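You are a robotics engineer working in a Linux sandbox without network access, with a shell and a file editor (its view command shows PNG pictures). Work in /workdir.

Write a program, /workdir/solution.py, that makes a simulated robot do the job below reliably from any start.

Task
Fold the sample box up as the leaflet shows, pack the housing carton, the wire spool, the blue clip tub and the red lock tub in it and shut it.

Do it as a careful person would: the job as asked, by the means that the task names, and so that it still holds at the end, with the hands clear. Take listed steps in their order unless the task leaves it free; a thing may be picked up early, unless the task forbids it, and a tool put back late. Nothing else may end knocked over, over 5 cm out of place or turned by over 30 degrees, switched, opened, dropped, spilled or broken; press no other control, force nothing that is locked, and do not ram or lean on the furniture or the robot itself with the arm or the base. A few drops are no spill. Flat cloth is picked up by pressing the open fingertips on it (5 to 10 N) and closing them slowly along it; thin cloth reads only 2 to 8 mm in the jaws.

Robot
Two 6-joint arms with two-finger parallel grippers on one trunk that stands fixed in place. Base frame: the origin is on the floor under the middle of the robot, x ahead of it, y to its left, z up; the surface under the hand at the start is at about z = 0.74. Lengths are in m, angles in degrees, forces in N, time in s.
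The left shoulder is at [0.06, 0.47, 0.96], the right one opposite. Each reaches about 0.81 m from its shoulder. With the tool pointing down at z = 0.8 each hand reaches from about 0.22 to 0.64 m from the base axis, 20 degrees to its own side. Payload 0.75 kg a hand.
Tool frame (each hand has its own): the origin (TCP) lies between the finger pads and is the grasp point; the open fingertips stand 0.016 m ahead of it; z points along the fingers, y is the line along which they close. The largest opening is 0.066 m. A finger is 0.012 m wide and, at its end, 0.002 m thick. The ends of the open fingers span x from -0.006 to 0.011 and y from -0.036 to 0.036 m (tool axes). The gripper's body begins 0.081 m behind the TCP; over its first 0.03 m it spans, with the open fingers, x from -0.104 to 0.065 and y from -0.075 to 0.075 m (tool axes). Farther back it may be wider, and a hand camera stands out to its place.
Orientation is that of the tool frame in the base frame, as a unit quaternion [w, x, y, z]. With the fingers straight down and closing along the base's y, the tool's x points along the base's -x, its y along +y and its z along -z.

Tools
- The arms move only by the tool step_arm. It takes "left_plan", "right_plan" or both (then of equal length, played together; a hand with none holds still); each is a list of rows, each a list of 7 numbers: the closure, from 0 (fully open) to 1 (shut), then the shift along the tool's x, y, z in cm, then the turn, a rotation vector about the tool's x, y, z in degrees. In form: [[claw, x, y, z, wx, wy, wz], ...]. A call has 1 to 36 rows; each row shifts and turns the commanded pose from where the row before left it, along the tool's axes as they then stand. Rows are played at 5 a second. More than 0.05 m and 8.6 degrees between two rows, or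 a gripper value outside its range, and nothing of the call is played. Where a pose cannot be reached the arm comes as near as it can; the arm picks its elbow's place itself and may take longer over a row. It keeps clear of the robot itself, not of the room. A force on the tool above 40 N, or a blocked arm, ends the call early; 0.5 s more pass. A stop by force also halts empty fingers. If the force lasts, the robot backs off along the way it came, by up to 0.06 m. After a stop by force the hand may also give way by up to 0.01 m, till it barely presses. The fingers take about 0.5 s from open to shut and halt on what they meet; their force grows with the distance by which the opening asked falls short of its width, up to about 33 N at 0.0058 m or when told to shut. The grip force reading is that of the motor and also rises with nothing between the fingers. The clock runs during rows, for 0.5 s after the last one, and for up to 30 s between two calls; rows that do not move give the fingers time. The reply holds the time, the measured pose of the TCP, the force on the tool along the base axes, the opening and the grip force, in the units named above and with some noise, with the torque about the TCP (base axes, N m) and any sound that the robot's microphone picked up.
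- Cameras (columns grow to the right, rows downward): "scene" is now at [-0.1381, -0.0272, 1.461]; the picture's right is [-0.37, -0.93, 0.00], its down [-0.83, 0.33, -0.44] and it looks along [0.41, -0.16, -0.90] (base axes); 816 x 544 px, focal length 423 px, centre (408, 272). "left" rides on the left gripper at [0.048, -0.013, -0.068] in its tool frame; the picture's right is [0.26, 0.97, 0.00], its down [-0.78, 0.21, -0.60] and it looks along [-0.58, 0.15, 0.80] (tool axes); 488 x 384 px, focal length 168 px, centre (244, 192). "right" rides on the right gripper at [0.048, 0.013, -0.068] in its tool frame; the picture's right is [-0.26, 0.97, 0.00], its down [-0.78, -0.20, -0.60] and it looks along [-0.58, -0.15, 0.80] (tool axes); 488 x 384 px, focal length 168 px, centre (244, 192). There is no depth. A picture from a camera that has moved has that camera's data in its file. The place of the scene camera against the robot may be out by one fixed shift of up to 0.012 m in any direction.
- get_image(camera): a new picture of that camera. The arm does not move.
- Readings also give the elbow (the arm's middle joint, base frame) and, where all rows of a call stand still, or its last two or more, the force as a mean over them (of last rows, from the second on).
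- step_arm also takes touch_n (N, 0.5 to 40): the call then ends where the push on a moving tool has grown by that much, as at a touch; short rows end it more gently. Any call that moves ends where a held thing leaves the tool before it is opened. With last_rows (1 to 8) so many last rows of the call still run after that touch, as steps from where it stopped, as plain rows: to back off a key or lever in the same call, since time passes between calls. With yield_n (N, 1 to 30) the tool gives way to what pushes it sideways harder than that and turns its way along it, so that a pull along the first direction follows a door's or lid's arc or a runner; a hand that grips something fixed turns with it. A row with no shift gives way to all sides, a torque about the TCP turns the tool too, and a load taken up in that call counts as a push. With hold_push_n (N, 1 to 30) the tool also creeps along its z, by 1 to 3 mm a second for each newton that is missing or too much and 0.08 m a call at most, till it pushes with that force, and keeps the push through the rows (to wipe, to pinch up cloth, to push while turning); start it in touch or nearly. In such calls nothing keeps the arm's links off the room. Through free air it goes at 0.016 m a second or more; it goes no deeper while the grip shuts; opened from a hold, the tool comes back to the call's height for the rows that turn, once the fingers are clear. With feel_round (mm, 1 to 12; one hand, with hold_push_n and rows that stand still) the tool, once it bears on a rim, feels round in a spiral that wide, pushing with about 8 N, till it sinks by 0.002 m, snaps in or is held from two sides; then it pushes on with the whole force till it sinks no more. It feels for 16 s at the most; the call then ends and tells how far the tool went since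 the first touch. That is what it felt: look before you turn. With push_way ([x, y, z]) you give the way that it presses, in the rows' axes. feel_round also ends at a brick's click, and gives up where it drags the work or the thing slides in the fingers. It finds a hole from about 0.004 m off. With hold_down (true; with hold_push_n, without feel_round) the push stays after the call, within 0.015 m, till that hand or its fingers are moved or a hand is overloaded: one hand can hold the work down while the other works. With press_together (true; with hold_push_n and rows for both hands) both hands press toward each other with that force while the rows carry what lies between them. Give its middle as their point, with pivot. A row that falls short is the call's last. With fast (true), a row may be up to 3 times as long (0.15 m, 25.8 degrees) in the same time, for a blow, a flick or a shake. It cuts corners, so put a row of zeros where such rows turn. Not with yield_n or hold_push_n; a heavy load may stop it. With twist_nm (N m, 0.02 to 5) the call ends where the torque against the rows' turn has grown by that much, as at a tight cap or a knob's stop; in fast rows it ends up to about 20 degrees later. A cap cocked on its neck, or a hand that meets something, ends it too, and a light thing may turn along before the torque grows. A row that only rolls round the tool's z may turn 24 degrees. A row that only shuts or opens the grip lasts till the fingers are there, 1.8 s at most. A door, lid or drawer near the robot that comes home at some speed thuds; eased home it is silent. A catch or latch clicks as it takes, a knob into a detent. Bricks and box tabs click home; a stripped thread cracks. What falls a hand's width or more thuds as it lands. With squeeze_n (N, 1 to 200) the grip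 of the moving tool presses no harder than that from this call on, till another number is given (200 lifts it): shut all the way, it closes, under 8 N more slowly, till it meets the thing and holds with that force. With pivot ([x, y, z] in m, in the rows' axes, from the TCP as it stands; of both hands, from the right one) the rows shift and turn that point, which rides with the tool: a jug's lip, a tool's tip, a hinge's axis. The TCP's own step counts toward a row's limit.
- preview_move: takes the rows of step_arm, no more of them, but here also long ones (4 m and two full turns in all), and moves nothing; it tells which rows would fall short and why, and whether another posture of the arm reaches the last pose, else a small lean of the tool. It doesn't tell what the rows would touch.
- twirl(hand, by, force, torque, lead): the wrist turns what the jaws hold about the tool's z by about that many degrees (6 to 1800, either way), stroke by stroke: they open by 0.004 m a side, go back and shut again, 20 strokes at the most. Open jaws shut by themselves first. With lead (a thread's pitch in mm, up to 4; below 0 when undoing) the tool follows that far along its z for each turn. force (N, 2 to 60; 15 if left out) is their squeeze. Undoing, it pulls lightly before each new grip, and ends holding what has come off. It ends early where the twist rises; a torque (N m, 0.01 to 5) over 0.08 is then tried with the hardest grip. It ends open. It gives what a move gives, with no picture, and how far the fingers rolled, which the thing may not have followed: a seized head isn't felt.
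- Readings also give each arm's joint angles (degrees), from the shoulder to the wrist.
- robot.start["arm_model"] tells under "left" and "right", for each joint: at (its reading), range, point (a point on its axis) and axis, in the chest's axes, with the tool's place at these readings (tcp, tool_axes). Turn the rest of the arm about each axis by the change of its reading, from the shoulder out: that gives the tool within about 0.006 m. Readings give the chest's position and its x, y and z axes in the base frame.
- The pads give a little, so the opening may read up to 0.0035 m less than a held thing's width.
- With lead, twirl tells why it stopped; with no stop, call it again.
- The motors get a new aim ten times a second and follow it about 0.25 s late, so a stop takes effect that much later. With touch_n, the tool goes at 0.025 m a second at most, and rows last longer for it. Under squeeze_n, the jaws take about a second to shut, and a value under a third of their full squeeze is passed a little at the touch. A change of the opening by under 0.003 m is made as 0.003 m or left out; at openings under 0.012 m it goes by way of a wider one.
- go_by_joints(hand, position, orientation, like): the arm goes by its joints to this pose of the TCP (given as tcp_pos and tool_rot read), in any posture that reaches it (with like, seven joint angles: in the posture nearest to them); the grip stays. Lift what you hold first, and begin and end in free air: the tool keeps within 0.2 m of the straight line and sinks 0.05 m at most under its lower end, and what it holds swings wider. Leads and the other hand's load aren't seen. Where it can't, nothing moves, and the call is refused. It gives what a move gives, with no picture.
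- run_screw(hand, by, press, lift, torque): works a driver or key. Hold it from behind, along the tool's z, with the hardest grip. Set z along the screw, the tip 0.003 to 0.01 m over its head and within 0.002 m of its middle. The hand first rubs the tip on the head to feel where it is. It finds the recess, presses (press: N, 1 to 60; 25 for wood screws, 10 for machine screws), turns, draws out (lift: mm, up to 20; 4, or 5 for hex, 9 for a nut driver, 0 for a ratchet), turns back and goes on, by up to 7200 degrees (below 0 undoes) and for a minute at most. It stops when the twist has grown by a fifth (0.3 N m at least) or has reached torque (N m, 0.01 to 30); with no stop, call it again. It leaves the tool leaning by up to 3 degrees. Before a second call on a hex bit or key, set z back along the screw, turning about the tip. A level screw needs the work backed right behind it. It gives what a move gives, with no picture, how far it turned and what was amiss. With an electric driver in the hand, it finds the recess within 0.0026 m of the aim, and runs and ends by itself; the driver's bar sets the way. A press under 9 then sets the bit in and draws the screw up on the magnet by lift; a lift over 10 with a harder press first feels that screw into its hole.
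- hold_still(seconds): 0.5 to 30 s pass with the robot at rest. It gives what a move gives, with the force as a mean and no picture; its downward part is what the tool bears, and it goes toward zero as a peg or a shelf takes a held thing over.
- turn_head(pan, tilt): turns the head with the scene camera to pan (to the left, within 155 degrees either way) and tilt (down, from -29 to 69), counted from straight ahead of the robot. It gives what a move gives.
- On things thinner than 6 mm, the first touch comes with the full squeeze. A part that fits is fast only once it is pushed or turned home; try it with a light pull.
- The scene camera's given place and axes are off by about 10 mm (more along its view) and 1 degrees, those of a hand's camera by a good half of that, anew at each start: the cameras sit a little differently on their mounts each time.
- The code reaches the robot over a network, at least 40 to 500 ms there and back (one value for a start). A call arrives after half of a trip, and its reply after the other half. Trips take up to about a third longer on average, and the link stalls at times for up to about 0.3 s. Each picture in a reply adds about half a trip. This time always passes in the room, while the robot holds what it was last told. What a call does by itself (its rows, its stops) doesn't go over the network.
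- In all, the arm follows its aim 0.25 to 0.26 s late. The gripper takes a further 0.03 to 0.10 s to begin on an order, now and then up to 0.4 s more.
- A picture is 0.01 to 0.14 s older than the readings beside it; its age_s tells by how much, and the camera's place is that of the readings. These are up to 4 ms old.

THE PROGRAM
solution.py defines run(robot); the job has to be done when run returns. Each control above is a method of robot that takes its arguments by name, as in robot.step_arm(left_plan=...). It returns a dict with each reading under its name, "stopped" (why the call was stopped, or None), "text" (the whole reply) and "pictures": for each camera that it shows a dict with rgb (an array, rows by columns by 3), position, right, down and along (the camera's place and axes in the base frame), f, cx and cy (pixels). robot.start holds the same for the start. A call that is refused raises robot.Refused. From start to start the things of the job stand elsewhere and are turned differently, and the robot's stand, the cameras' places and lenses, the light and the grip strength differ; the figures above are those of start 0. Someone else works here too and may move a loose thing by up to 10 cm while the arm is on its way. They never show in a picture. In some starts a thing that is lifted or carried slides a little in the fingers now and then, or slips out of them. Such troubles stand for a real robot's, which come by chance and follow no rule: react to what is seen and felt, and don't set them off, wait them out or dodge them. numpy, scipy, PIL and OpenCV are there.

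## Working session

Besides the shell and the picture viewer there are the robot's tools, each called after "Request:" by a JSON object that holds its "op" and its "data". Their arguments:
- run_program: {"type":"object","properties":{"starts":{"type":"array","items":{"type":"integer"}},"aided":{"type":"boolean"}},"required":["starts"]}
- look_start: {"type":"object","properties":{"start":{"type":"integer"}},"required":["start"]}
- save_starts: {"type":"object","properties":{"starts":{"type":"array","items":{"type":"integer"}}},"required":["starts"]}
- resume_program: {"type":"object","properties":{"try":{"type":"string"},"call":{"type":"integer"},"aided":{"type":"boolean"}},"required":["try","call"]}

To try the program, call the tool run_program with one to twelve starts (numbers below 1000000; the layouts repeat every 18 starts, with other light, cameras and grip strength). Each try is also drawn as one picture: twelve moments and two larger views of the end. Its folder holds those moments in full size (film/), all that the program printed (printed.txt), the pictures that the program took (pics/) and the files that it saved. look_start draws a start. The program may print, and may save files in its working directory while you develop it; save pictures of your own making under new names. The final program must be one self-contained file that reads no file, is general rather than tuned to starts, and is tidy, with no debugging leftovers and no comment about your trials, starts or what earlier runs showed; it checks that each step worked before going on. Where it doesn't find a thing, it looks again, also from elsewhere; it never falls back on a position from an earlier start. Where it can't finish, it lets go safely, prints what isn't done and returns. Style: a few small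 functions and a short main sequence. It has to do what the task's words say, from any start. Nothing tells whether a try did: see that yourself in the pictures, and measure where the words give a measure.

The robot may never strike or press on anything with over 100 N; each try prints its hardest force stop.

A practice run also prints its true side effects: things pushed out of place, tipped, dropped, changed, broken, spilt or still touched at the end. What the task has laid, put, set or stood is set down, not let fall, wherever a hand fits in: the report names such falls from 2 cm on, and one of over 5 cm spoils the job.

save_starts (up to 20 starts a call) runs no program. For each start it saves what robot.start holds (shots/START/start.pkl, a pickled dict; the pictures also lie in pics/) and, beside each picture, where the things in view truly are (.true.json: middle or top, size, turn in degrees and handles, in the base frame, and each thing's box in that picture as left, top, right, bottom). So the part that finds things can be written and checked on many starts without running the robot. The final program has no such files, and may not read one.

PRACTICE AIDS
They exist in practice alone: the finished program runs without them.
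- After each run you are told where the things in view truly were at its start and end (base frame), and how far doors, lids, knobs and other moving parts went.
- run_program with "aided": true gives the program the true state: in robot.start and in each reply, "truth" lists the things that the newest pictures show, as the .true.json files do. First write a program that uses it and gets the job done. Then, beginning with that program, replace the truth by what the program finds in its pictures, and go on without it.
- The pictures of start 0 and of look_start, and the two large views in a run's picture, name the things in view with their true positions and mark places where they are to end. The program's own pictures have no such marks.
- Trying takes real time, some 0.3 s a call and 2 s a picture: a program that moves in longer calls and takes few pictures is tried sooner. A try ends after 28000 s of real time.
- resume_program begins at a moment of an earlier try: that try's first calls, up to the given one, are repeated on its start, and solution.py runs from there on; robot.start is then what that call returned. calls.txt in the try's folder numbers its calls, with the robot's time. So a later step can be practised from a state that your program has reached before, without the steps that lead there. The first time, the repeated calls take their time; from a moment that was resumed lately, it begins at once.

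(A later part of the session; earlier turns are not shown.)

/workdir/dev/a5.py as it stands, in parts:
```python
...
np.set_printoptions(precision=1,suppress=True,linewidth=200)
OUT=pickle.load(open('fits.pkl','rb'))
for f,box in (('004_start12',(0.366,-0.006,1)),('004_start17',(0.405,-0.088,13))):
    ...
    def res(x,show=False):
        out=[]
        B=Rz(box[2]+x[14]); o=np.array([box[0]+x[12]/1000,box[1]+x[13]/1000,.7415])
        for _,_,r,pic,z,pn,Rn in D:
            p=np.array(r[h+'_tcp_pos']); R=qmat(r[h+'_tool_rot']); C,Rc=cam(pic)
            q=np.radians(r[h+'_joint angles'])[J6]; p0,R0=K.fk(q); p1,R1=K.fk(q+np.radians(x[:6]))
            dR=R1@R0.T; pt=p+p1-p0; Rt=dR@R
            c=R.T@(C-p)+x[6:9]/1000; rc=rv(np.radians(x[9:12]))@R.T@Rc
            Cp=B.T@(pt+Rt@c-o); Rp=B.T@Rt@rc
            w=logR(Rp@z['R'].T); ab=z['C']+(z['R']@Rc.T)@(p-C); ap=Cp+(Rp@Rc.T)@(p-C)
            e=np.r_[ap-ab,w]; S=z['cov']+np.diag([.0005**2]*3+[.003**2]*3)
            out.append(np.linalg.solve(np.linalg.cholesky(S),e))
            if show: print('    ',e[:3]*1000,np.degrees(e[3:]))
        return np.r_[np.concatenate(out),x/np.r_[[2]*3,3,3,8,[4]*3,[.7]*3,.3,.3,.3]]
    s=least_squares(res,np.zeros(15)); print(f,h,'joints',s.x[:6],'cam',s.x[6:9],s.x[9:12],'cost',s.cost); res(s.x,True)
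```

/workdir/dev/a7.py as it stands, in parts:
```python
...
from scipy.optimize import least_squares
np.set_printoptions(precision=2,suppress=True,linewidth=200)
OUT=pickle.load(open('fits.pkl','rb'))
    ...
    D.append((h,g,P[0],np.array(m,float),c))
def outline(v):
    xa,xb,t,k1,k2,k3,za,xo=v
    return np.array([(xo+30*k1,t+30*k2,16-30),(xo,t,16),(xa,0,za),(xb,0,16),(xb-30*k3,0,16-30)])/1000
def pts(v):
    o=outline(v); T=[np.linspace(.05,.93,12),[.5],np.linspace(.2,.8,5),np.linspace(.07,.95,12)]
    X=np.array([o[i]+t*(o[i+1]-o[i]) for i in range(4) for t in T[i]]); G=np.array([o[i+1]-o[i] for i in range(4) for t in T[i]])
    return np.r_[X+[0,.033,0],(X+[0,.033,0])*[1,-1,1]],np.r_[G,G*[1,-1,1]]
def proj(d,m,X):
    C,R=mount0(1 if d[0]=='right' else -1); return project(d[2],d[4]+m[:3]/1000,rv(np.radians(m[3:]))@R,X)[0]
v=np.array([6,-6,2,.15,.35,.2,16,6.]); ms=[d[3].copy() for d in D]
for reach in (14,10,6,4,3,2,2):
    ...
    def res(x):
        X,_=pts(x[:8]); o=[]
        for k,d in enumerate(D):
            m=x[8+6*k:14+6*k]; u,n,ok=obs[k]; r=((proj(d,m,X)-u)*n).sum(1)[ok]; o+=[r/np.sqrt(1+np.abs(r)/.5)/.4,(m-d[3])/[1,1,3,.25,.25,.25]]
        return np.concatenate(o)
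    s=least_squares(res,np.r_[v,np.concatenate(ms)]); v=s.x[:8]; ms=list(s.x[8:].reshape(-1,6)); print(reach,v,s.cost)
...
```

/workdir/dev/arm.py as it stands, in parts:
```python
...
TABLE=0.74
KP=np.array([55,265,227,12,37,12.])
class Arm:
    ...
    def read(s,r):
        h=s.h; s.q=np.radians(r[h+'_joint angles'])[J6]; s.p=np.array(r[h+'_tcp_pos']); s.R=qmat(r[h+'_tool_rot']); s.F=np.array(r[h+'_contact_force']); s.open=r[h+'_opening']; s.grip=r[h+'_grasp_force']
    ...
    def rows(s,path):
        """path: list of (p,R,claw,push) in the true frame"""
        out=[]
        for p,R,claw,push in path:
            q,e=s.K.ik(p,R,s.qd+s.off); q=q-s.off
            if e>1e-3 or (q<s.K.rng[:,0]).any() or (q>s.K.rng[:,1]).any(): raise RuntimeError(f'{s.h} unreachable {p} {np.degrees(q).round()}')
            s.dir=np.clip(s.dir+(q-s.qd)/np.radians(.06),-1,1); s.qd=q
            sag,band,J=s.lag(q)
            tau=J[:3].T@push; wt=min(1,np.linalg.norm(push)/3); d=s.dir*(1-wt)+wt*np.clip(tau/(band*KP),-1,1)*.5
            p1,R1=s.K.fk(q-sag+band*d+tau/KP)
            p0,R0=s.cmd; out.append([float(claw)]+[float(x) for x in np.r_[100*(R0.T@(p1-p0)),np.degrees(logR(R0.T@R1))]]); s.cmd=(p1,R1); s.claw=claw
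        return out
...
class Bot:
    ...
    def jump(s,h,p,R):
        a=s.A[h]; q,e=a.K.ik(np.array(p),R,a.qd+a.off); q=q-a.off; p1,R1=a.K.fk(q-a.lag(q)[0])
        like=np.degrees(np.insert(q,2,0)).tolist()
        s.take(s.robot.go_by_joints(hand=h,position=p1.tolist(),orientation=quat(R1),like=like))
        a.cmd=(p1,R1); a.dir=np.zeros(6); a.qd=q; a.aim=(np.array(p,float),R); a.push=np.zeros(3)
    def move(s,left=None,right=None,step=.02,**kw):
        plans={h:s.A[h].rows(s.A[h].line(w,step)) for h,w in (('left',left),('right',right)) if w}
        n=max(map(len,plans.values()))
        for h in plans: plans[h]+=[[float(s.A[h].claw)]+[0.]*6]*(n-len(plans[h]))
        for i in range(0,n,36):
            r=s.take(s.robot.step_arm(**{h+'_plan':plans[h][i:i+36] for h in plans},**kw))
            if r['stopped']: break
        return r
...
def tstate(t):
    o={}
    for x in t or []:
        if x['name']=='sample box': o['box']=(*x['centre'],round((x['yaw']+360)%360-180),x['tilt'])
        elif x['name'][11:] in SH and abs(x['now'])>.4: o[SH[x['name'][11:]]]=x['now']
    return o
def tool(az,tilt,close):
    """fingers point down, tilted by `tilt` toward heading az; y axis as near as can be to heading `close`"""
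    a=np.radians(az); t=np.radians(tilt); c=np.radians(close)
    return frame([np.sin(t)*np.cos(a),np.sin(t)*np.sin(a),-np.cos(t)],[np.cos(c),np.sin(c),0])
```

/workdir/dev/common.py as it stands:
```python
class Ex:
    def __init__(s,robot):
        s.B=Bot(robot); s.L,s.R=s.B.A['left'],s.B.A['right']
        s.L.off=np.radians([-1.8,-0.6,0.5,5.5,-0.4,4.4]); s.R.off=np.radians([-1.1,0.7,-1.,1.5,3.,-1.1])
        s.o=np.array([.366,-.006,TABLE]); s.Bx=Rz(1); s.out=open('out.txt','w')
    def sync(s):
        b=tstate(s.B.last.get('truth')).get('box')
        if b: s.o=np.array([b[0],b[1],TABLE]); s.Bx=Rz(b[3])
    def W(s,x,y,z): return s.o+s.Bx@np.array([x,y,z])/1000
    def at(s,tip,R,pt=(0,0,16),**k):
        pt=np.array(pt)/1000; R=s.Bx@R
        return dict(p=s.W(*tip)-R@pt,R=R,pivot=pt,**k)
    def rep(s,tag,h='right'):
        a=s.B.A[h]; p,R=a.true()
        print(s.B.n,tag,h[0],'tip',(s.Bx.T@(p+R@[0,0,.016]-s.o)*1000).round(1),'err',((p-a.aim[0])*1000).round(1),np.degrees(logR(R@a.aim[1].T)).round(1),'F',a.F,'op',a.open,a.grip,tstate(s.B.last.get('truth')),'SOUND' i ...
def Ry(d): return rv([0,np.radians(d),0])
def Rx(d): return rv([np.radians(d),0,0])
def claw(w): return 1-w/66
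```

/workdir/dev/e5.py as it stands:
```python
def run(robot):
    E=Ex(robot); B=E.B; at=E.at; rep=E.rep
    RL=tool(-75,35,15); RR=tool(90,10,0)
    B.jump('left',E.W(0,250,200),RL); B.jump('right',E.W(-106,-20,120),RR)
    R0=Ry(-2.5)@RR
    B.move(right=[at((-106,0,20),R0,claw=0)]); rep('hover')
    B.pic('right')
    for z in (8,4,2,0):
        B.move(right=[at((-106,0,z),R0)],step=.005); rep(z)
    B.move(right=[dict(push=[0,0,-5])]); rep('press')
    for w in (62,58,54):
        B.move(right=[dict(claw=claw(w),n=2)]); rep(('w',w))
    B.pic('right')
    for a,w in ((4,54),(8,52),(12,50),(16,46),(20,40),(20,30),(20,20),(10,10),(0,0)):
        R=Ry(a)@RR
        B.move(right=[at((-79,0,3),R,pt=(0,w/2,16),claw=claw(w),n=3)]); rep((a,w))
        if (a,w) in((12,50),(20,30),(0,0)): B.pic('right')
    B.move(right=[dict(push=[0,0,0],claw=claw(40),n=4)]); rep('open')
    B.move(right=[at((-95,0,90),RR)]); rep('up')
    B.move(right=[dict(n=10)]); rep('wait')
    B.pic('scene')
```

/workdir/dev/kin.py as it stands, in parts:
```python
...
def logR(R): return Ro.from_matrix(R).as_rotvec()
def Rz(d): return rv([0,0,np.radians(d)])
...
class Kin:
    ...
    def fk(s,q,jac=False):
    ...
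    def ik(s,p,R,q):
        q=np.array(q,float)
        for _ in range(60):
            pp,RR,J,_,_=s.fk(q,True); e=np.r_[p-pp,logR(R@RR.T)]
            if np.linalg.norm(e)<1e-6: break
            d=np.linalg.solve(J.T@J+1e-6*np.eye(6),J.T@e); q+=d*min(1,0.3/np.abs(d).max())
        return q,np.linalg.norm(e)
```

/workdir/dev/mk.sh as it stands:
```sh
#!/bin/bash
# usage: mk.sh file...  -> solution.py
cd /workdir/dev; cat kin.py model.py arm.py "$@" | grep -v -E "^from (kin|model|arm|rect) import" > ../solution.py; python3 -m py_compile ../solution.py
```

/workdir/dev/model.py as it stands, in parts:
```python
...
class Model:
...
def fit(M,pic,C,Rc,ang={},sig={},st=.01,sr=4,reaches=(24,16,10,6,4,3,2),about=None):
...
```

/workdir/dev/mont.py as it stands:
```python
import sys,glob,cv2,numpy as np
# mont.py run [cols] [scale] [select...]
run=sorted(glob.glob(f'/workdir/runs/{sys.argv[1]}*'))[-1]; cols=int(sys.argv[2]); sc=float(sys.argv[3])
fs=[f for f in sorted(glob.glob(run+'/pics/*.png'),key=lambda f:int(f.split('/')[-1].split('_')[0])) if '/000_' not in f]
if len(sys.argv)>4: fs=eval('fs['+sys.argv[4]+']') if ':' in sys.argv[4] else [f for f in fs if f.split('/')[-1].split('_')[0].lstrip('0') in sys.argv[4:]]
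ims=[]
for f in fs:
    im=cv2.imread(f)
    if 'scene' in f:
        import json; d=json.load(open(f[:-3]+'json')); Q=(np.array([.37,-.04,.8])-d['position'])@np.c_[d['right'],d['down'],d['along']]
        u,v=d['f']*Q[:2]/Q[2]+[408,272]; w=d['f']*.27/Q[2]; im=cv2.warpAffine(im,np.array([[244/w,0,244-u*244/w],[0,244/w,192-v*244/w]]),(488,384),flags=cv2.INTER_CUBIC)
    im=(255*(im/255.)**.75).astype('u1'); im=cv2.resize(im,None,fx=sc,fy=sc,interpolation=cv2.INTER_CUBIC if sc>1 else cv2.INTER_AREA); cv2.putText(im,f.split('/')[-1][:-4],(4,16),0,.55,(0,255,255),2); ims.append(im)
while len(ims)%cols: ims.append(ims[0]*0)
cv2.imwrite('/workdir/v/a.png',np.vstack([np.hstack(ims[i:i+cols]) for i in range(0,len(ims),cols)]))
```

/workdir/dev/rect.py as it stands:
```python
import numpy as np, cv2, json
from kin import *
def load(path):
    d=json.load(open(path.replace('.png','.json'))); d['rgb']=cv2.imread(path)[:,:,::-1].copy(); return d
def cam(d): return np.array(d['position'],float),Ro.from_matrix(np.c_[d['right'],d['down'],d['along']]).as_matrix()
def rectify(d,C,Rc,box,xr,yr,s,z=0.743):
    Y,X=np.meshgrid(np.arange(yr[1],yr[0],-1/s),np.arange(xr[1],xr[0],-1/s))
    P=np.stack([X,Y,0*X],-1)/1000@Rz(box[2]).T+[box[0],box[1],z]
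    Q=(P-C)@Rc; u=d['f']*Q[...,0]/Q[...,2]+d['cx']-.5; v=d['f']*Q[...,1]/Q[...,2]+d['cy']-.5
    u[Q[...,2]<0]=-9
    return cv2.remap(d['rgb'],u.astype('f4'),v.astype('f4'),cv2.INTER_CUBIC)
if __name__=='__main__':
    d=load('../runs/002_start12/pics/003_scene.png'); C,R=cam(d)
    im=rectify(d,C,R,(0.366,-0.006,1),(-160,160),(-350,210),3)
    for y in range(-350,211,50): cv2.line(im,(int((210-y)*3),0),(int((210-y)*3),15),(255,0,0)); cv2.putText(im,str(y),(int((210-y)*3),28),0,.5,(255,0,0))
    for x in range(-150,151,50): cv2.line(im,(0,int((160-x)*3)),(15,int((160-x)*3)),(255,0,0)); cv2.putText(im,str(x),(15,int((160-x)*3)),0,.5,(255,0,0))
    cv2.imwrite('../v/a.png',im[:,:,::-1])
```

View /workdir/v/a.png

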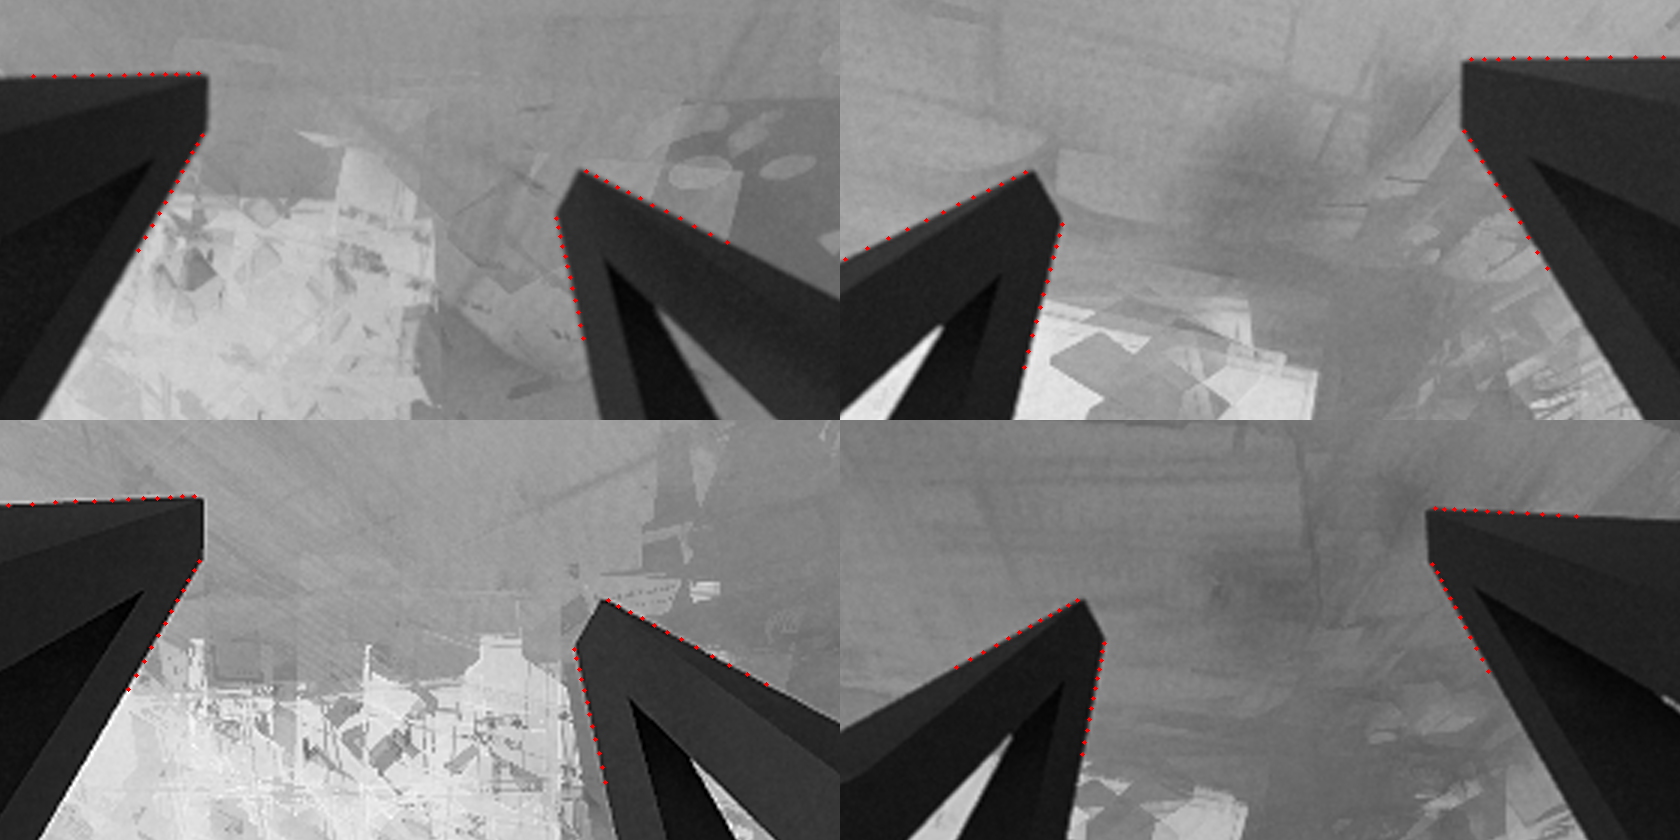

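```bash
cd /workdir/dev; python3 - <<'E'
s=open('a7.py').read()
a=s.index('def outline'); b=s.index('def proj')
s=s[:a]+'''def outline(v):
    xa,xb,t,k1,k2,k3,za,t2=v
    return np.array([(xa+30*k1,t+30*k2,16-30),(xa,t,za),(xb,t2,16),(xb-30*k3,t2,16-30)])/1000
def pts(v):
    o=outline(v); T=[np.linspace(.05,.93,12),np.linspace(.2,.8,6),np.linspace(.07,.95,12)]
    X=np.array([o[i]+t*(o[i+1]-o[i]) for i in range(3) for t in T[i]]); G=np.array([o[i+1]-o[i] for i in range(3) for t in T[i]])
    return np.r_[X+[0,.033,0],(X+[0,.033,0])*[1,-1,1]],np.r_[G,G*[1,-1,1]]
'''+s[b:]
s=s.replace("v=np.array([6,-6,2,.15,.35,.2,16,6.])","v=np.array([8,-1.5,0,.22,.34,.19,16,0.])").replace("return np.concatenate(o)","return np.concatenate(o+[[(x[6]-16)/.3,x[7]/.3,(x[2]-x[7])/.5]])")
open('a7.py','w').write(s)
E
python3 a7.py | tail -5
cat > a8.py <<'E'
from model import *
from rect import load,cam
import sys,re,glob
np.set_printoptions(precision=1,suppress=True,linewidth=200)
M=Model(); B=Rz(1); o=np.array([.366,-.006,.7415])
def mount0(s):
    z=np.array([-.5773,-.1533*s,.802]); x=np.array([-.2562*s,.9666,0]); z/=np.linalg.norm(z); x-=z*(x@z); x/=np.linalg.norm(x)
    return np.array([.048,.013*s,-.068]),np.c_[x,np.cross(z,x),z]
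c,rc=mount0(1); c=np.array([47.23-10,12.64-4.1,-67.97+11.4])/1000
s=pickle.load(open('../shots/12/start.pkl','rb')); K=Kin(s['arm_model']['right']); off=np.radians([-1.1,0.7,-1.,1.5,3.,-1.1]); q=np.radians([60,30,70,0,70,0])
for f in sorted(glob.glob('../runs/007*/pics/*right.png'))[1:]:
    pic=load(f); C,R=cam(pic); Rt=R@rc.T; p=C-Rt@[.0472,.0126,-.068]; q,e=K.ik(p,Rt,q); p,Rt=K.fk(q+off)
    z=fit(M,pic,B.T@(p+Rt@c-o),B.T@Rt@rc,about=B.T@(p-o),st=.005,sr=1.5,reaches=(16,10,6,4,3,2))
    R2=z['R']@rc.T; p2=z['C']-R2@c
    print(f[-14:],z['n'],z['seen'],'kin tip',(B.T@(p+Rt@[0,0,.016]-o))*1000+[0,0,1.5],'seen tip',(p2+R2@[0,0,.016])*1000+[0,0,1.5],np.degrees(logR(R2@(B.T@Rt).T)),np.sqrt(np.diag(z['cov']))[:3]*1000)
E
python3 a8.py
```

```text
2 [ 8.6  -1.81 -0.1   0.24  0.27  0.19 15.8   0.09] 34.41620578209668
[[-5.63  2.9   1.9   0.38  0.09 -0.06]
 [-9.96 -4.11 12.3  -0.27 -0.39  0.03]
 [-5.17  3.02  7.37  0.69 -0.83 -0.04]
 [-2.34 -2.42 -3.25 -0.22  0.4   0.69]]
/005_right.png 173 173 kin tip [-106.1    1.    20.1] seen tip [-104.8   -0.2   23.6] [0.4 0.3 0.8] [0.4 1.3 1. ]
/015_right.png 147 148 kin tip [-106.6    1.7   10.1] seen tip [-105.3    1.    13.9] [0.4 0.2 0.8] [0.3 1.3 1. ]
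/020_right.png 135 136 kin tip [-102.7    2.3   17.7] seen tip [-101.6    1.2   20.9] [0.3 0.2 0.8] [0.7 1.5 1.3]
/025_right.png 121 123 kin tip [-92.7   1.   17.1] seen tip [-91.5  -0.3  20. ] [0.3 0.2 0.8] [0.9 1.8 1.6]
/030_right.png 49 49 kin tip [-82.1  -1.3  -0.3] seen tip [-80.5  -3.2   2.6] [0.2 0.2 0.8] [2.1 3.8 2.7]
```

```bash
cd /workdir/dev; python3 - <<'E'
s=open('a5.py').read()
s=s.replace("np.concatenate(out),x/","np.concatenate(out),(x[6:12]-FM[(f,h)])/[.4,.4,.4,.3,.3,.3],x/").replace("OUT=pickle","FM={('004_start12','left'):[-5.63,2.9,1.9,.38,.09,-.06],('004_start12','right'):[-9.96,-4.11,12.3,-.27,-.39,.03],('004_start17','left'):[-5.17,3.02,7.37,.69,-.83,-.04],('004_start17','right'):[-2.34,-2.42,-3.25,-.22,.4,.69]}\nOUT=pickle").replace("; res(s.x,True)","").replace("precision=1","precision=2")
open('a5b.py','w').write(s)
E
python3 a5b.py
```

```text
004_start12 left joints [-1.83 -0.88  0.77  5.39 -0.42  4.41] cam [-5.66  2.99  1.83] [ 0.1   0.14 -0.09] cost 8.096027500016675
004_start12 right joints [-1.11  0.44 -0.82  1.49  3.   -1.14] cam [-10.32  -3.68  11.83] [-0.01 -0.21 -0.13] cost 20.49376712829972
004_start17 left joints [ 0.04 -0.47  0.63  1.02 -1.74 -2.07] cam [-5.32  2.98  7.33] [ 0.29 -0.83 -0.01] cost 8.4757009354246
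004_start17 right joints [ 1.07  0.77 -0.81 -3.46  0.69  1.39] cam [-1.77 -2.1  -2.99] [0.3  0.37 0.52] cost 12.482885350294287
```

```bash
cd /workdir/dev; python3 - <<'E'
s=open('common.py').read()
a=s.index("        s.L.off="); b=s.index("    def sync")
s=s[:a]+'''        s.L.off=np.radians([.04,-.47,.63,1.02,-1.74,-2.07]); s.R.off=np.radians([1.07,.77,-.81,-3.46,.69,1.39])
        s.o=np.array([.405,-.088,TABLE]); s.Bx=Rz(13); s.out=open('out.txt','w')
'''+s[b:]
s=s.replace("'SOUND' if 'sound' in s.B.last['text'] else ''","[k+str(v) for k,v in s.B.last.items() if k not in s.B.robot.start and 'mean' not in k and 'allow' not in k]")
open('common.py','w').write(s)
s=open('e5.py').read()
s=s.replace("B.jump('left',E.W(0,250,200),RL); B.jump('right',E.W(-106,-20,120),RR)","B.jump('left',[.33,.25,.98],RL); B.jump('right',E.W(-106,-20,120),E.Bx@RR)")
open('e5.py','w').write(s)
E
./mk.sh common.py e5.py
```

```text
(no output)
```

Request:
{"op": "run_program", "data": {"starts": [17], "aided": true}}

```text
start 17: the program ran to its end; ended at 37 s after 29 calls; force stops 0; side effects: none; picture: runs/008_start17/film.png
truly, at the start (base frame, m): sample box middle [0.405, -0.088, 0.741], turned -167.0 degrees; housing carton middle [0.526, 0.156, 0.751], turned 96.0 degrees; sample box inside top [0.406, -0.09, 0.743], turned -167.0 degrees; wire spool middle [0.642, 0.203, 0.751], turned 96.0 degrees; blue clip tub middle [0.338, 0.178, 0.751], turned 103.0 degrees; red lock tub middle [0.302, 0.339, 0.751], turned -3.0 degrees; sample box right side middle [0.298, -0.113, 0.741], turned to 0.0 degrees (shut 90.0, open 0.0); sample box front wall middle [0.381, 0.014, 0.741], turned to -0.0 degrees (shut 90.0, open 0.0); sample box right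 front ear middle [0.274, -0.009, 0.741], turned to -0.0 degrees (shut 90.0, open 0.0); sample box wall top middle [0.375, 0.041, 0.741], turned to -0.0 degrees (shut 90.0, open 0.0); sample box inner wall middle [0.369, 0.066, 0.741], turned to 0.0 degrees (shut 90.0, open 0.0); sample box back wall middle [0.43, -0.19, 0.741], turned to -0.0 degrees (shut 90.0, open 0.0); sample box right back ear middle [0.323, -0.215, 0.741], turned to 0.0 degrees (shut 90.0, open 0.0); sample box left side middle [0.513, -0.063, 0.741], turned to 0.0 degrees (shut 90.0, open 0.0); sample box left front ear middle [0.488, 0.042, 0.741], turned to -0.0 degrees (shut 90.0, open 0.0); black lead plug middle [0.467, 0.406, 0.746], turned -90.0 degrees
truly, at the end (base frame, m): sample box middle [0.402, -0.087, 0.741], turned -166.0 degrees; housing carton middle [0.526, 0.156, 0.751], turned 96.0 degrees; sample box inside top [0.402, -0.089, 0.743], turned -166.0 degrees; wire spool middle [0.642, 0.203, 0.751], turned 96.0 degrees; blue clip tub middle [0.338, 0.178, 0.751], turned 103.0 degrees; red lock tub middle [0.302, 0.339, 0.751], turned -3.0 degrees; sample box right side middle [0.295, -0.114, 0.742], turned to 0.0 degrees (shut 90.0, open 0.0); sample box right back ear middle [0.32, -0.215, 0.742], turned to 0.0 degrees (shut 90.0, open 0.0); sample box right front ear middle [0.269, -0.01, 0.742], turned to 0.1 degrees (shut 90.0, open 0.0); sample box back wall middle [0.427, -0.189, 0.742], turned to 0.0 degrees (shut 90.0, open 0.0); sample box front wall middle [0.376, 0.015, 0.742], turned to 0.0 degrees (shut 90.0, open 0.0); sample box wall top middle [0.369, 0.041, 0.742], turned to -0.0 degrees (shut 90.0, open 0.0); sample box inner wall middle [0.363, 0.067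, 0.742], turned to -0.0 degrees (shut 90.0, open 0.0); sample box left side middle [0.508, -0.06, 0.742], turned to 0.0 degrees (shut 90.0, open 0.0); sample box right lid wing middle [0.355, -0.313, 0.742], turned to 0.0 degrees (shut 90.0, open 0.0); sample box lid middle [0.451, -0.286, 0.742], turned to -0.0 degrees (shut 90.0, open 0.0)
truly, parts that move: sample box right side turns from 90 (shut) to 0 (open) degrees: 0 at the start, 0 to 1.4 on the way, 0 at the end; sample box front wall turns from 90 (shut) to 0 (open) degrees: -0 at the start, -0 to 0.1 on the way, 0 at the end; sample box right front ear turns from 90 (shut) to 0 (open) degrees: -0 at the start, -0 to 0.1 on the way, 0.1 at the end; sample box wall top turns from 90 (shut) to 0 (open) degrees: -0 at the start, -0 to -0 on the way, -0 at the end; sample box inner wall turns from 90 (shut) to 0 (open) degrees: 0 at the start, 0 to 0 on the way, -0 at the end; sample box back wall turns from 90 (shut) to 0 (open) degrees: -0 at the start, -0 to 0.1 on the way, 0 at the end; sample box right back ear turns from 90 (shut) to 0 (open) degrees: 0 at the start, 0 to 0 on the way, 0 at the end; sample box left side turns from 90 (shut) to 0 (open) degrees: 0 at the start, 0 to 0 on the way, 0 at the end
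```

```bash
cd /workdir/dev; python3 mont.py 008 3 .8; cat ../runs/008*/out.txt
```

```text
3 hover r tip [-1.069e+02 -1.000e-01  1.960e+01] err [-0.8 -0.3 -0.4] [-0.1  0.4 -0. ] F [1.8 0.5 4.3] op 0.0661 0.1 {'box': (0.405, -0.088, 0.741, 13, 0)} []
5 8 r tip [-107.1    0.5    7.2] err [-1.1  0.2 -0.8] [ 0.   0.3 -0.1] F [1.1 2.1 4.4] op 0.0661 0.0 {'box': (0.405, -0.088, 0.741, 13, 0)} []
6 4 r tip [-1.073e+02 -1.000e-01  3.300e+00] err [-1.2 -0.4 -0.7] [-0.   0.2  0.1] F [ 1.1 -0.2  4.8] op 0.0661 0.1 {'box': (0.405, -0.088, 0.741, 13, 0)} []
7 2 r tip [-1.073e+02 -1.000e-01  1.600e+00] err [-1.2 -0.3 -0.4] [-0.2  0.1  0.1] F [1.7 0.  7.9] op 0.0661 0.1 {'box': (0.405, -0.088, 0.741, 13, 0)} []
8 0 r tip [-1.073e+02 -1.000e-01  1.600e+00] err [-1.2 -0.3  1.6] [-0.1  0.   0.1] F [-4.4 -7.4 12. ] op 0.0661 0.0 {'box': (0.405, -0.088, 0.741, 13, 0)} []
9 press r tip [-1.072e+02 -1.000e-01  1.600e+00] err [-1.1 -0.4  1.6] [-0.1  0.1  0.3] F [1.4 5.7 8.2] op 0.0661 0.0 {'box': (0.405, -0.088, 0.741, 13, 0)} []
10 ('w', 62) r tip [-107.3   -0.3    1.5] err [-1.2 -0.5  1.5] [-0.1  0.   0.1] F [0.5 2.3 8.8] op 0.0626 2.2 {'box': (0.404, -0.088, 0.741, 13, 0)} []
11 ('w', 58) r tip [-107.1   -0.7    1.5] err [-0.9 -0.9  1.5] [-0.3 -0.   0.4] F [-3.  -1.   5.8] op 0.0577 3.0 {'box': (0.403, -0.088, 0.741, 14, 0)} []
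12 ('w', 54) r tip [-107.8   -0.5    1.5] err [-1.6 -0.9  1.5] [-0.2  0.   0.6] F [-3.3 -0.6  6.5] op 0.0553 5.1 {'box': (0.403, -0.088, 0.741, 14, 0)} []
14 (4, 54) r tip [-108.7   -2.6    4.7] err [-2.2 -3.1 -0.2] [-0.3 -0.4  0.9] F [-8.2 -9.4  6.5] op 0.0536 0.2 {'box': (0.403, -0.089, 0.741, 14, 0), 'sideR': 1.4} []
15 (8, 52) r tip [-108.2   -2.5    6.5] err [-2.8 -3.  -0.1] [-0.6 -0.4  0.8] F [-10.7  -9.8   6.9] op 0.0536 0.1 {'box': (0.403, -0.089, 0.741, 14, 0), 'sideR': 1.4} []
16 (12, 50) r tip [-106.3   -2.8    7.9] err [-2.3 -3.2 -0.2] [-0.5 -0.7  1. ] F [-12.2  -8.7   7.2] op 0.05 0.1 {'box': (0.403, -0.089, 0.741, 14, 0), 'sideR': 1.4} []
18 (16, 46) r tip [-103.5   -3.1    9.2] err [-1.8 -3.3 -0. ] [-0.7 -0.8  1. ] F [-11.   -9.    6.8] op 0.0465 0.0 {'box': (0.404, -0.089, 0.741, 14, 0), 'sideR': 1.4} []
19 (20, 40) r tip [-100.7   -3.8    9.6] err [-2.1 -4.1 -0.1] [-0.6 -0.7  1. ] F [-11.1  -9.9   7.8] op 0.0395 0.0 {'box': (0.404, -0.09, 0.741, 14, 0), 'sideR': 1.4} []
20 (20, 30) r tip [-95.8  -3.8   8. ] err [-1.9 -4.1 -0.1] [-0.5 -0.5  0.8] F [-12.4 -10.7   7.9] op 0.029 0.2 {'box': (0.405, -0.09, 0.742, 14, 0), 'sideR': 1.3} []
22 (20, 20) r tip [-91.8  -4.3   6.2] err [-2.5 -4.7 -0.2] [-0.7 -0.8  0.8] F [-11.9 -10.6   8.7] op 0.0192 0.1 {'box': (0.405, -0.09, 0.741, 14, 0), 'sideR': 1.3} []
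23 (10, 10) r tip [-84.9  -2.4   3.4] err [-0.4 -2.4 -0.5] [-0.4 -0.2  0.6] F [5.9 6.6 9.1] op 0.0088 0.0 {'box': (0.407, -0.087, 0.741, 14, 0), 'sideR': 1.3} []
24 (0, 0) r tip [-82.4  -1.9   2.8] err [-2.7 -2.4 -0.2] [-0.7  0.7  0.5] F [ 3.9  4.  10.4] op 0.0 23.7 {'box': (0.405, -0.087, 0.741, 14, 0), 'sideR': 1.3} []
26 open r tip [-79.    0.4   3.6] err [-0.2  0.4  0.6] [ 0.1 -0.4 -0. ] F [ 7.6  8.7 -4.2] op 0.0395 0.1 {'box': (0.402, -0.087, 0.741, 14, 0)} []
27 up r tip [-95.3   0.7  90.2] err [-0.4  0.7  0.2] [-0.2  0.1  0.1] F [ 1.1  0.8 -7. ] op 0.0395 0.0 {'box': (0.402, -0.087, 0.741, 14, 0)} []
28 wait r tip [-94.7   1.2  91.9] err [0.1 1.2 1.9] [-0.1 -0.1  0.1] F [ 3.5  4.3 -4.9] op 0.0395 0.1 {'box': (0.402, -0.087, 0.741, 14, 0)} []
```

View /workdir/v/a.png

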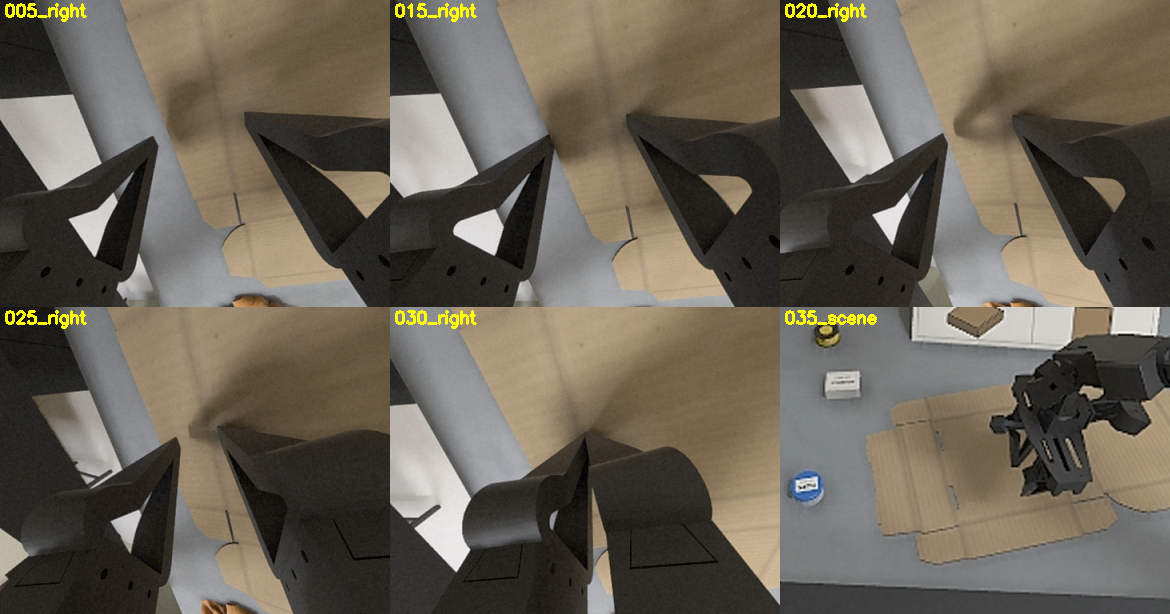

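```bash
cd /workdir/dev; python3 - <<'E'
s=open('arm.py').read()
s=s.replace("; wt=min(1,np.linalg.norm(push)/3); d=s.dir*(1-wt)+wt*np.clip(tau/(band*KP),-1,1)*.5","; d=s.dir")
open('arm.py','w').write(s)
s=open('common.py').read()
s=s.replace("class Ex:","np.set_printoptions(suppress=True,precision=1)\nclass Ex:").replace("'F',a.F,","'F',a.F.round(),").replace("tstate(s.B.last.get('truth')),","str(tstate(s.B.last.get('truth'))).replace(\"'\",''),").replace("'allow' not in k]","'allow' not in k] or ''")
open('common.py','w').write(s)
E
cat > e6.py <<'E'
def run(robot):
    E=Ex(robot); B=E.B; at=E.at; rep=E.rep
    RL=tool(-75,35,15); RR=Ry(-8)@tool(90,15,0)
    B.jump('left',E.W(0,100,130),E.Bx@RL); B.jump('right',E.W(-106,-30,120),E.Bx@RR)
    pad=(-1.5,-33,16)
    B.move(left=[at((0,45,20),RL,claw=1,pt=(-1.5,0,16))],right=[at((-140,-30,15),RR,pt=pad)]); rep('hover')
    B.move(left=[at((0,45,2),RL,pt=(-1.5,0,16))],right=[at((-140,-30,0),RR,pt=pad)],step=.005); rep('down','left'); rep('down')
    B.move(left=[dict(push=[0,0,-10],n=2)]); rep('hold','left')
    B.move(right=[at((-133,-30,0),RR,pt=pad,n=2),dict(push=E.Bx@[3,0,0],n=2)]); rep('edge')
    B.pic('right')
    for a in (4,8,15,25,35,45,55):
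        t=np.radians(a); r=46.5
        B.move(right=[at((-86.5-r*np.cos(t),-30,r*np.sin(t)),RR,pt=pad,push=E.Bx@[3*np.cos(t),0,-3*np.sin(t)])],step=.004); rep(('arc',a))
    B.pic('right')
    B.move(right=[at((-112,-30,34),RR,pt=pad,push=[0,0,0])],step=.004); rep('rel')
    B.move(right=[at((-142,-30,34),RR,pt=pad)],step=.004); rep('out')
    B.move(right=[dict(n=10)]); rep('wait')
    B.pic('right'); B.pic('scene')
E
./mk.sh common.py e6.py
```

```text
(no output)
```

Request:
{"op": "run_program", "data": {"starts": [17], "aided": true}}

```text
start 17: the program ran to its end; ended at 26 s after 20 calls; force stops 0; side effects: sample box is still touched; picture: runs/009_start17/film.png
truly, at the start (base frame, m): sample box middle [0.405, -0.088, 0.741], turned -167.0 degrees; housing carton middle [0.526, 0.156, 0.751], turned 96.0 degrees; sample box inside top [0.406, -0.09, 0.743], turned -167.0 degrees; wire spool middle [0.642, 0.203, 0.751], turned 96.0 degrees; blue clip tub middle [0.338, 0.178, 0.751], turned 103.0 degrees; red lock tub middle [0.302, 0.339, 0.751], turned -3.0 degrees; sample box right side middle [0.298, -0.113, 0.741], turned to 0.0 degrees (shut 90.0, open 0.0); sample box front wall middle [0.381, 0.014, 0.741], turned to -0.0 degrees (shut 90.0, open 0.0); sample box right front ear middle [0.274, -0.009, 0.741], turned to -0.0 degrees (shut 90.0, open 0.0); sample box wall top middle [0.375, 0.041, 0.741], turned to -0.0 degrees (shut 90.0, open 0.0); sample box inner wall middle [0.369, 0.066, 0.741], turned to 0.0 degrees (shut 90.0, open 0.0); sample box back wall middle [0.43, -0.19, 0.741], turned to -0.0 degrees (shut 90.0, open 0.0); sample box right back ear middle [0.323, -0.215, 0.741], turned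 to 0.0 degrees (shut 90.0, open 0.0); sample box left side middle [0.513, -0.063, 0.741], turned to 0.0 degrees (shut 90.0, open 0.0); sample box left front ear middle [0.488, 0.042, 0.741], turned to -0.0 degrees (shut 90.0, open 0.0); black lead plug middle [0.467, 0.406, 0.746], turned -90.0 degrees
truly, at the end (base frame, m): sample box middle [0.408, -0.089, 0.741], turned -166.0 degrees; housing carton middle [0.526, 0.156, 0.751], turned 96.0 degrees; sample box inside top [0.408, -0.091, 0.743], turned -166.0 degrees; wire spool middle [0.642, 0.203, 0.751], turned 96.0 degrees; blue clip tub middle [0.338, 0.178, 0.751], turned 103.0 degrees; red lock tub middle [0.302, 0.339, 0.751], turned -3.0 degrees; sample box front wall middle [0.382, 0.013, 0.741], turned to 0.0 degrees (shut 90.0, open 0.0); sample box right side middle [0.301, -0.116, 0.742], turned to 0.4 degrees (shut 90.0, open 0.0); sample box wall top middle [0.376, 0.039, 0.742], turned to -0.0 degrees (shut 90.0, open 0.0); sample box right back ear middle [0.327, -0.217, 0.742], turned to 0.0 degrees (shut 90.0, open 0.0); sample box inner wall middle [0.369, 0.065, 0.742], turned to -0.0 degrees (shut 90.0, open 0.0); sample box right front ear middle [0.275, -0.012, 0.742], turned to 0.0 degrees (shut 90.0, open 0.0); sample box left front ear middle [0.489, 0.042, 0.742], turned to 0.0 degrees (shut 90.0, open 0.0); sample box left side middle [0.515, -0.062, 0.741], turned to 0.0 degrees (shut 90.0, open 0.0); sample box back wall middle [0.434, -0.191, 0.741], turned to 0.0 degrees (shut 90.0, open 0.0); sample box right lid wing middle [0.362, -0.316, 0.742], turned to 0.0 degrees (shut 90.0, open 0.0)
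truly, parts that move: sample box right side turns from 90 (shut) to 0 (open) degrees: 0 at the start, 0 to 1.7 on the way, 0.4 at the end; sample box front wall turns from 90 (shut) to 0 (open) degrees: -0 at the start, -0 to -0 on the way, 0 at the end; sample box right front ear turns from 90 (shut) to 0 (open) degrees: -0 at the start, -0 to -0 on the way, 0 at the end; sample box wall top turns from 90 (shut) to 0 (open) degrees: -0 at the start, -0 to -0 on the way, -0 at the end; sample box inner wall turns from 90 (shut) to 0 (open) degrees: 0 at the start, 0 to 0 on the way, -0 at the end; sample box back wall turns from 90 (shut) to 0 (open) degrees: -0 at the start, -0 to -0 on the way, 0 at the end; sample box right back ear turns from 90 (shut) to 0 (open) degrees: 0 at the start, 0 to 0 on the way, 0 at the end; sample box left side turns from 90 (shut) to 0 (open) degrees: 0 at the start, 0 to 0 on the way, 0 at the end
```

```bash
cd /workdir/dev; python3 mont.py 009 4 .8; cat ../runs/009*/out.txt
```

```text
3 hover r tip [-107.8  -30.3   19.9] err [-0.  -1.7 -0. ] [-0.3 -0.2 -0.1] F [3. 2. 5.] op 0.0661 0.0 {box: (0.405, -0.088, 0.741, 13, 0)} 
4 down l tip [ 1.5 43.1  8.4] err [ 2.3 -2.4  7.1] [-0.6 -0.7 -0.1] F [-9. 13. 10.] op 0.0 25.6 {box: (0.406, -0.089, 0.741, 13, 0)} 
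4 down r tip [-109.6  -30.5    5. ] err [-1.7 -2.3  0.1] [-0.4  0.3  0.2] F [-4. -4.  8.] op 0.0661 0.0 {box: (0.406, -0.089, 0.741, 13, 0)} 
5 hold l tip [ 1.5 42.9  8.2] err [ 2.5 -2.6  6.9] [-0.6 -0.6 -0.3] F [-4.  7. 15.] op 0.0 25.7 {box: (0.406, -0.09, 0.741, 13, 0)} 
6 edge r tip [-99.3 -30.    5.7] err [ 1.4 -1.1  0.7] [-0.1 -0.1 -0. ] F [-13.  -8.   7.] op 0.0661 0.1 {box: (0.407, -0.09, 0.741, 13, 0)} 
8 ('arc', 4) r tip [-98.5 -30.8   6. ] err [ 2.3 -1.7 -2.2] [-0.1  0.1 -0.1] F [-7. -1. -8.] op 0.0661 0.2 {box: (0.407, -0.089, 0.741, 14, 0)} 
9 ('arc', 8) r tip [-97.4 -31.1   7.4] err [ 3.  -1.9 -4.1] [-0.1 -0.2 -0. ] F [ -3.   2. -10.] op 0.0661 0.2 {box: (0.408, -0.089, 0.741, 14, 0), sideR: 1.7} 
10 ('arc', 15) r tip [-92.2 -32.4  16.5] err [ 7.2 -2.3 -0.5] [ 0.3 -0.4 -0.7] F [-2. -1. -7.] op 0.0661 0.1 {box: (0.408, -0.089, 0.741, 14, 0)} 
11 ('arc', 25) r tip [-88.1 -32.4  24.9] err [ 8.3 -2.1  0.3] [ 0.4 -0.8 -0.6] F [-2. -2. -9.] op 0.0661 0.0 {box: (0.408, -0.089, 0.741, 14, 0)} 
12 ('arc', 35) r tip [-85.9 -32.9  31.2] err [ 6.7 -2.9 -0.4] [ 0.  -0.5 -0.5] F [-2. -2. -8.] op 0.0661 0.1 {box: (0.408, -0.089, 0.741, 14, 0)} 
13 ('arc', 45) r tip [-81.2 -32.8  37.9] err [ 6.1 -2.8  0. ] [-0.  -0.6 -0.6] F [-3. -1. -9.] op 0.0661 0.1 {box: (0.408, -0.089, 0.741, 14, 0)} 
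14 ('arc', 55) r tip [-76.3 -32.7  42.4] err [ 4.9 -3.  -0.6] [-0.3 -0.5 -0.3] F [-3. -3. -8.] op 0.0661 0.0 {box: (0.408, -0.089, 0.741, 14, 0)} 
16 rel r tip [-76.1 -29.3  40.1] err [ 3.2 -0.   1.1] [ 0.1 -0.4 -0.2] F [-8. -8.  1.] op 0.0661 0.0 {box: (0.408, -0.089, 0.741, 14, 0)} 
17 out r tip [-109.7  -28.7   38.8] err [-0.2 -0.3 -0.2] [ 0.2  0.1 -0. ] F [ 9.  8. -6.] op 0.0661 0.1 {box: (0.408, -0.089, 0.741, 14, 0)} 
18 wait r tip [-110.3  -28.5   38.7] err [-0.9 -0.3 -0.3] [ 0.2 -0.1  0.1] F [ 7.  8. -5.] op 0.0661 0.0 {box: (0.408, -0.089, 0.741, 14, 0)} 
```

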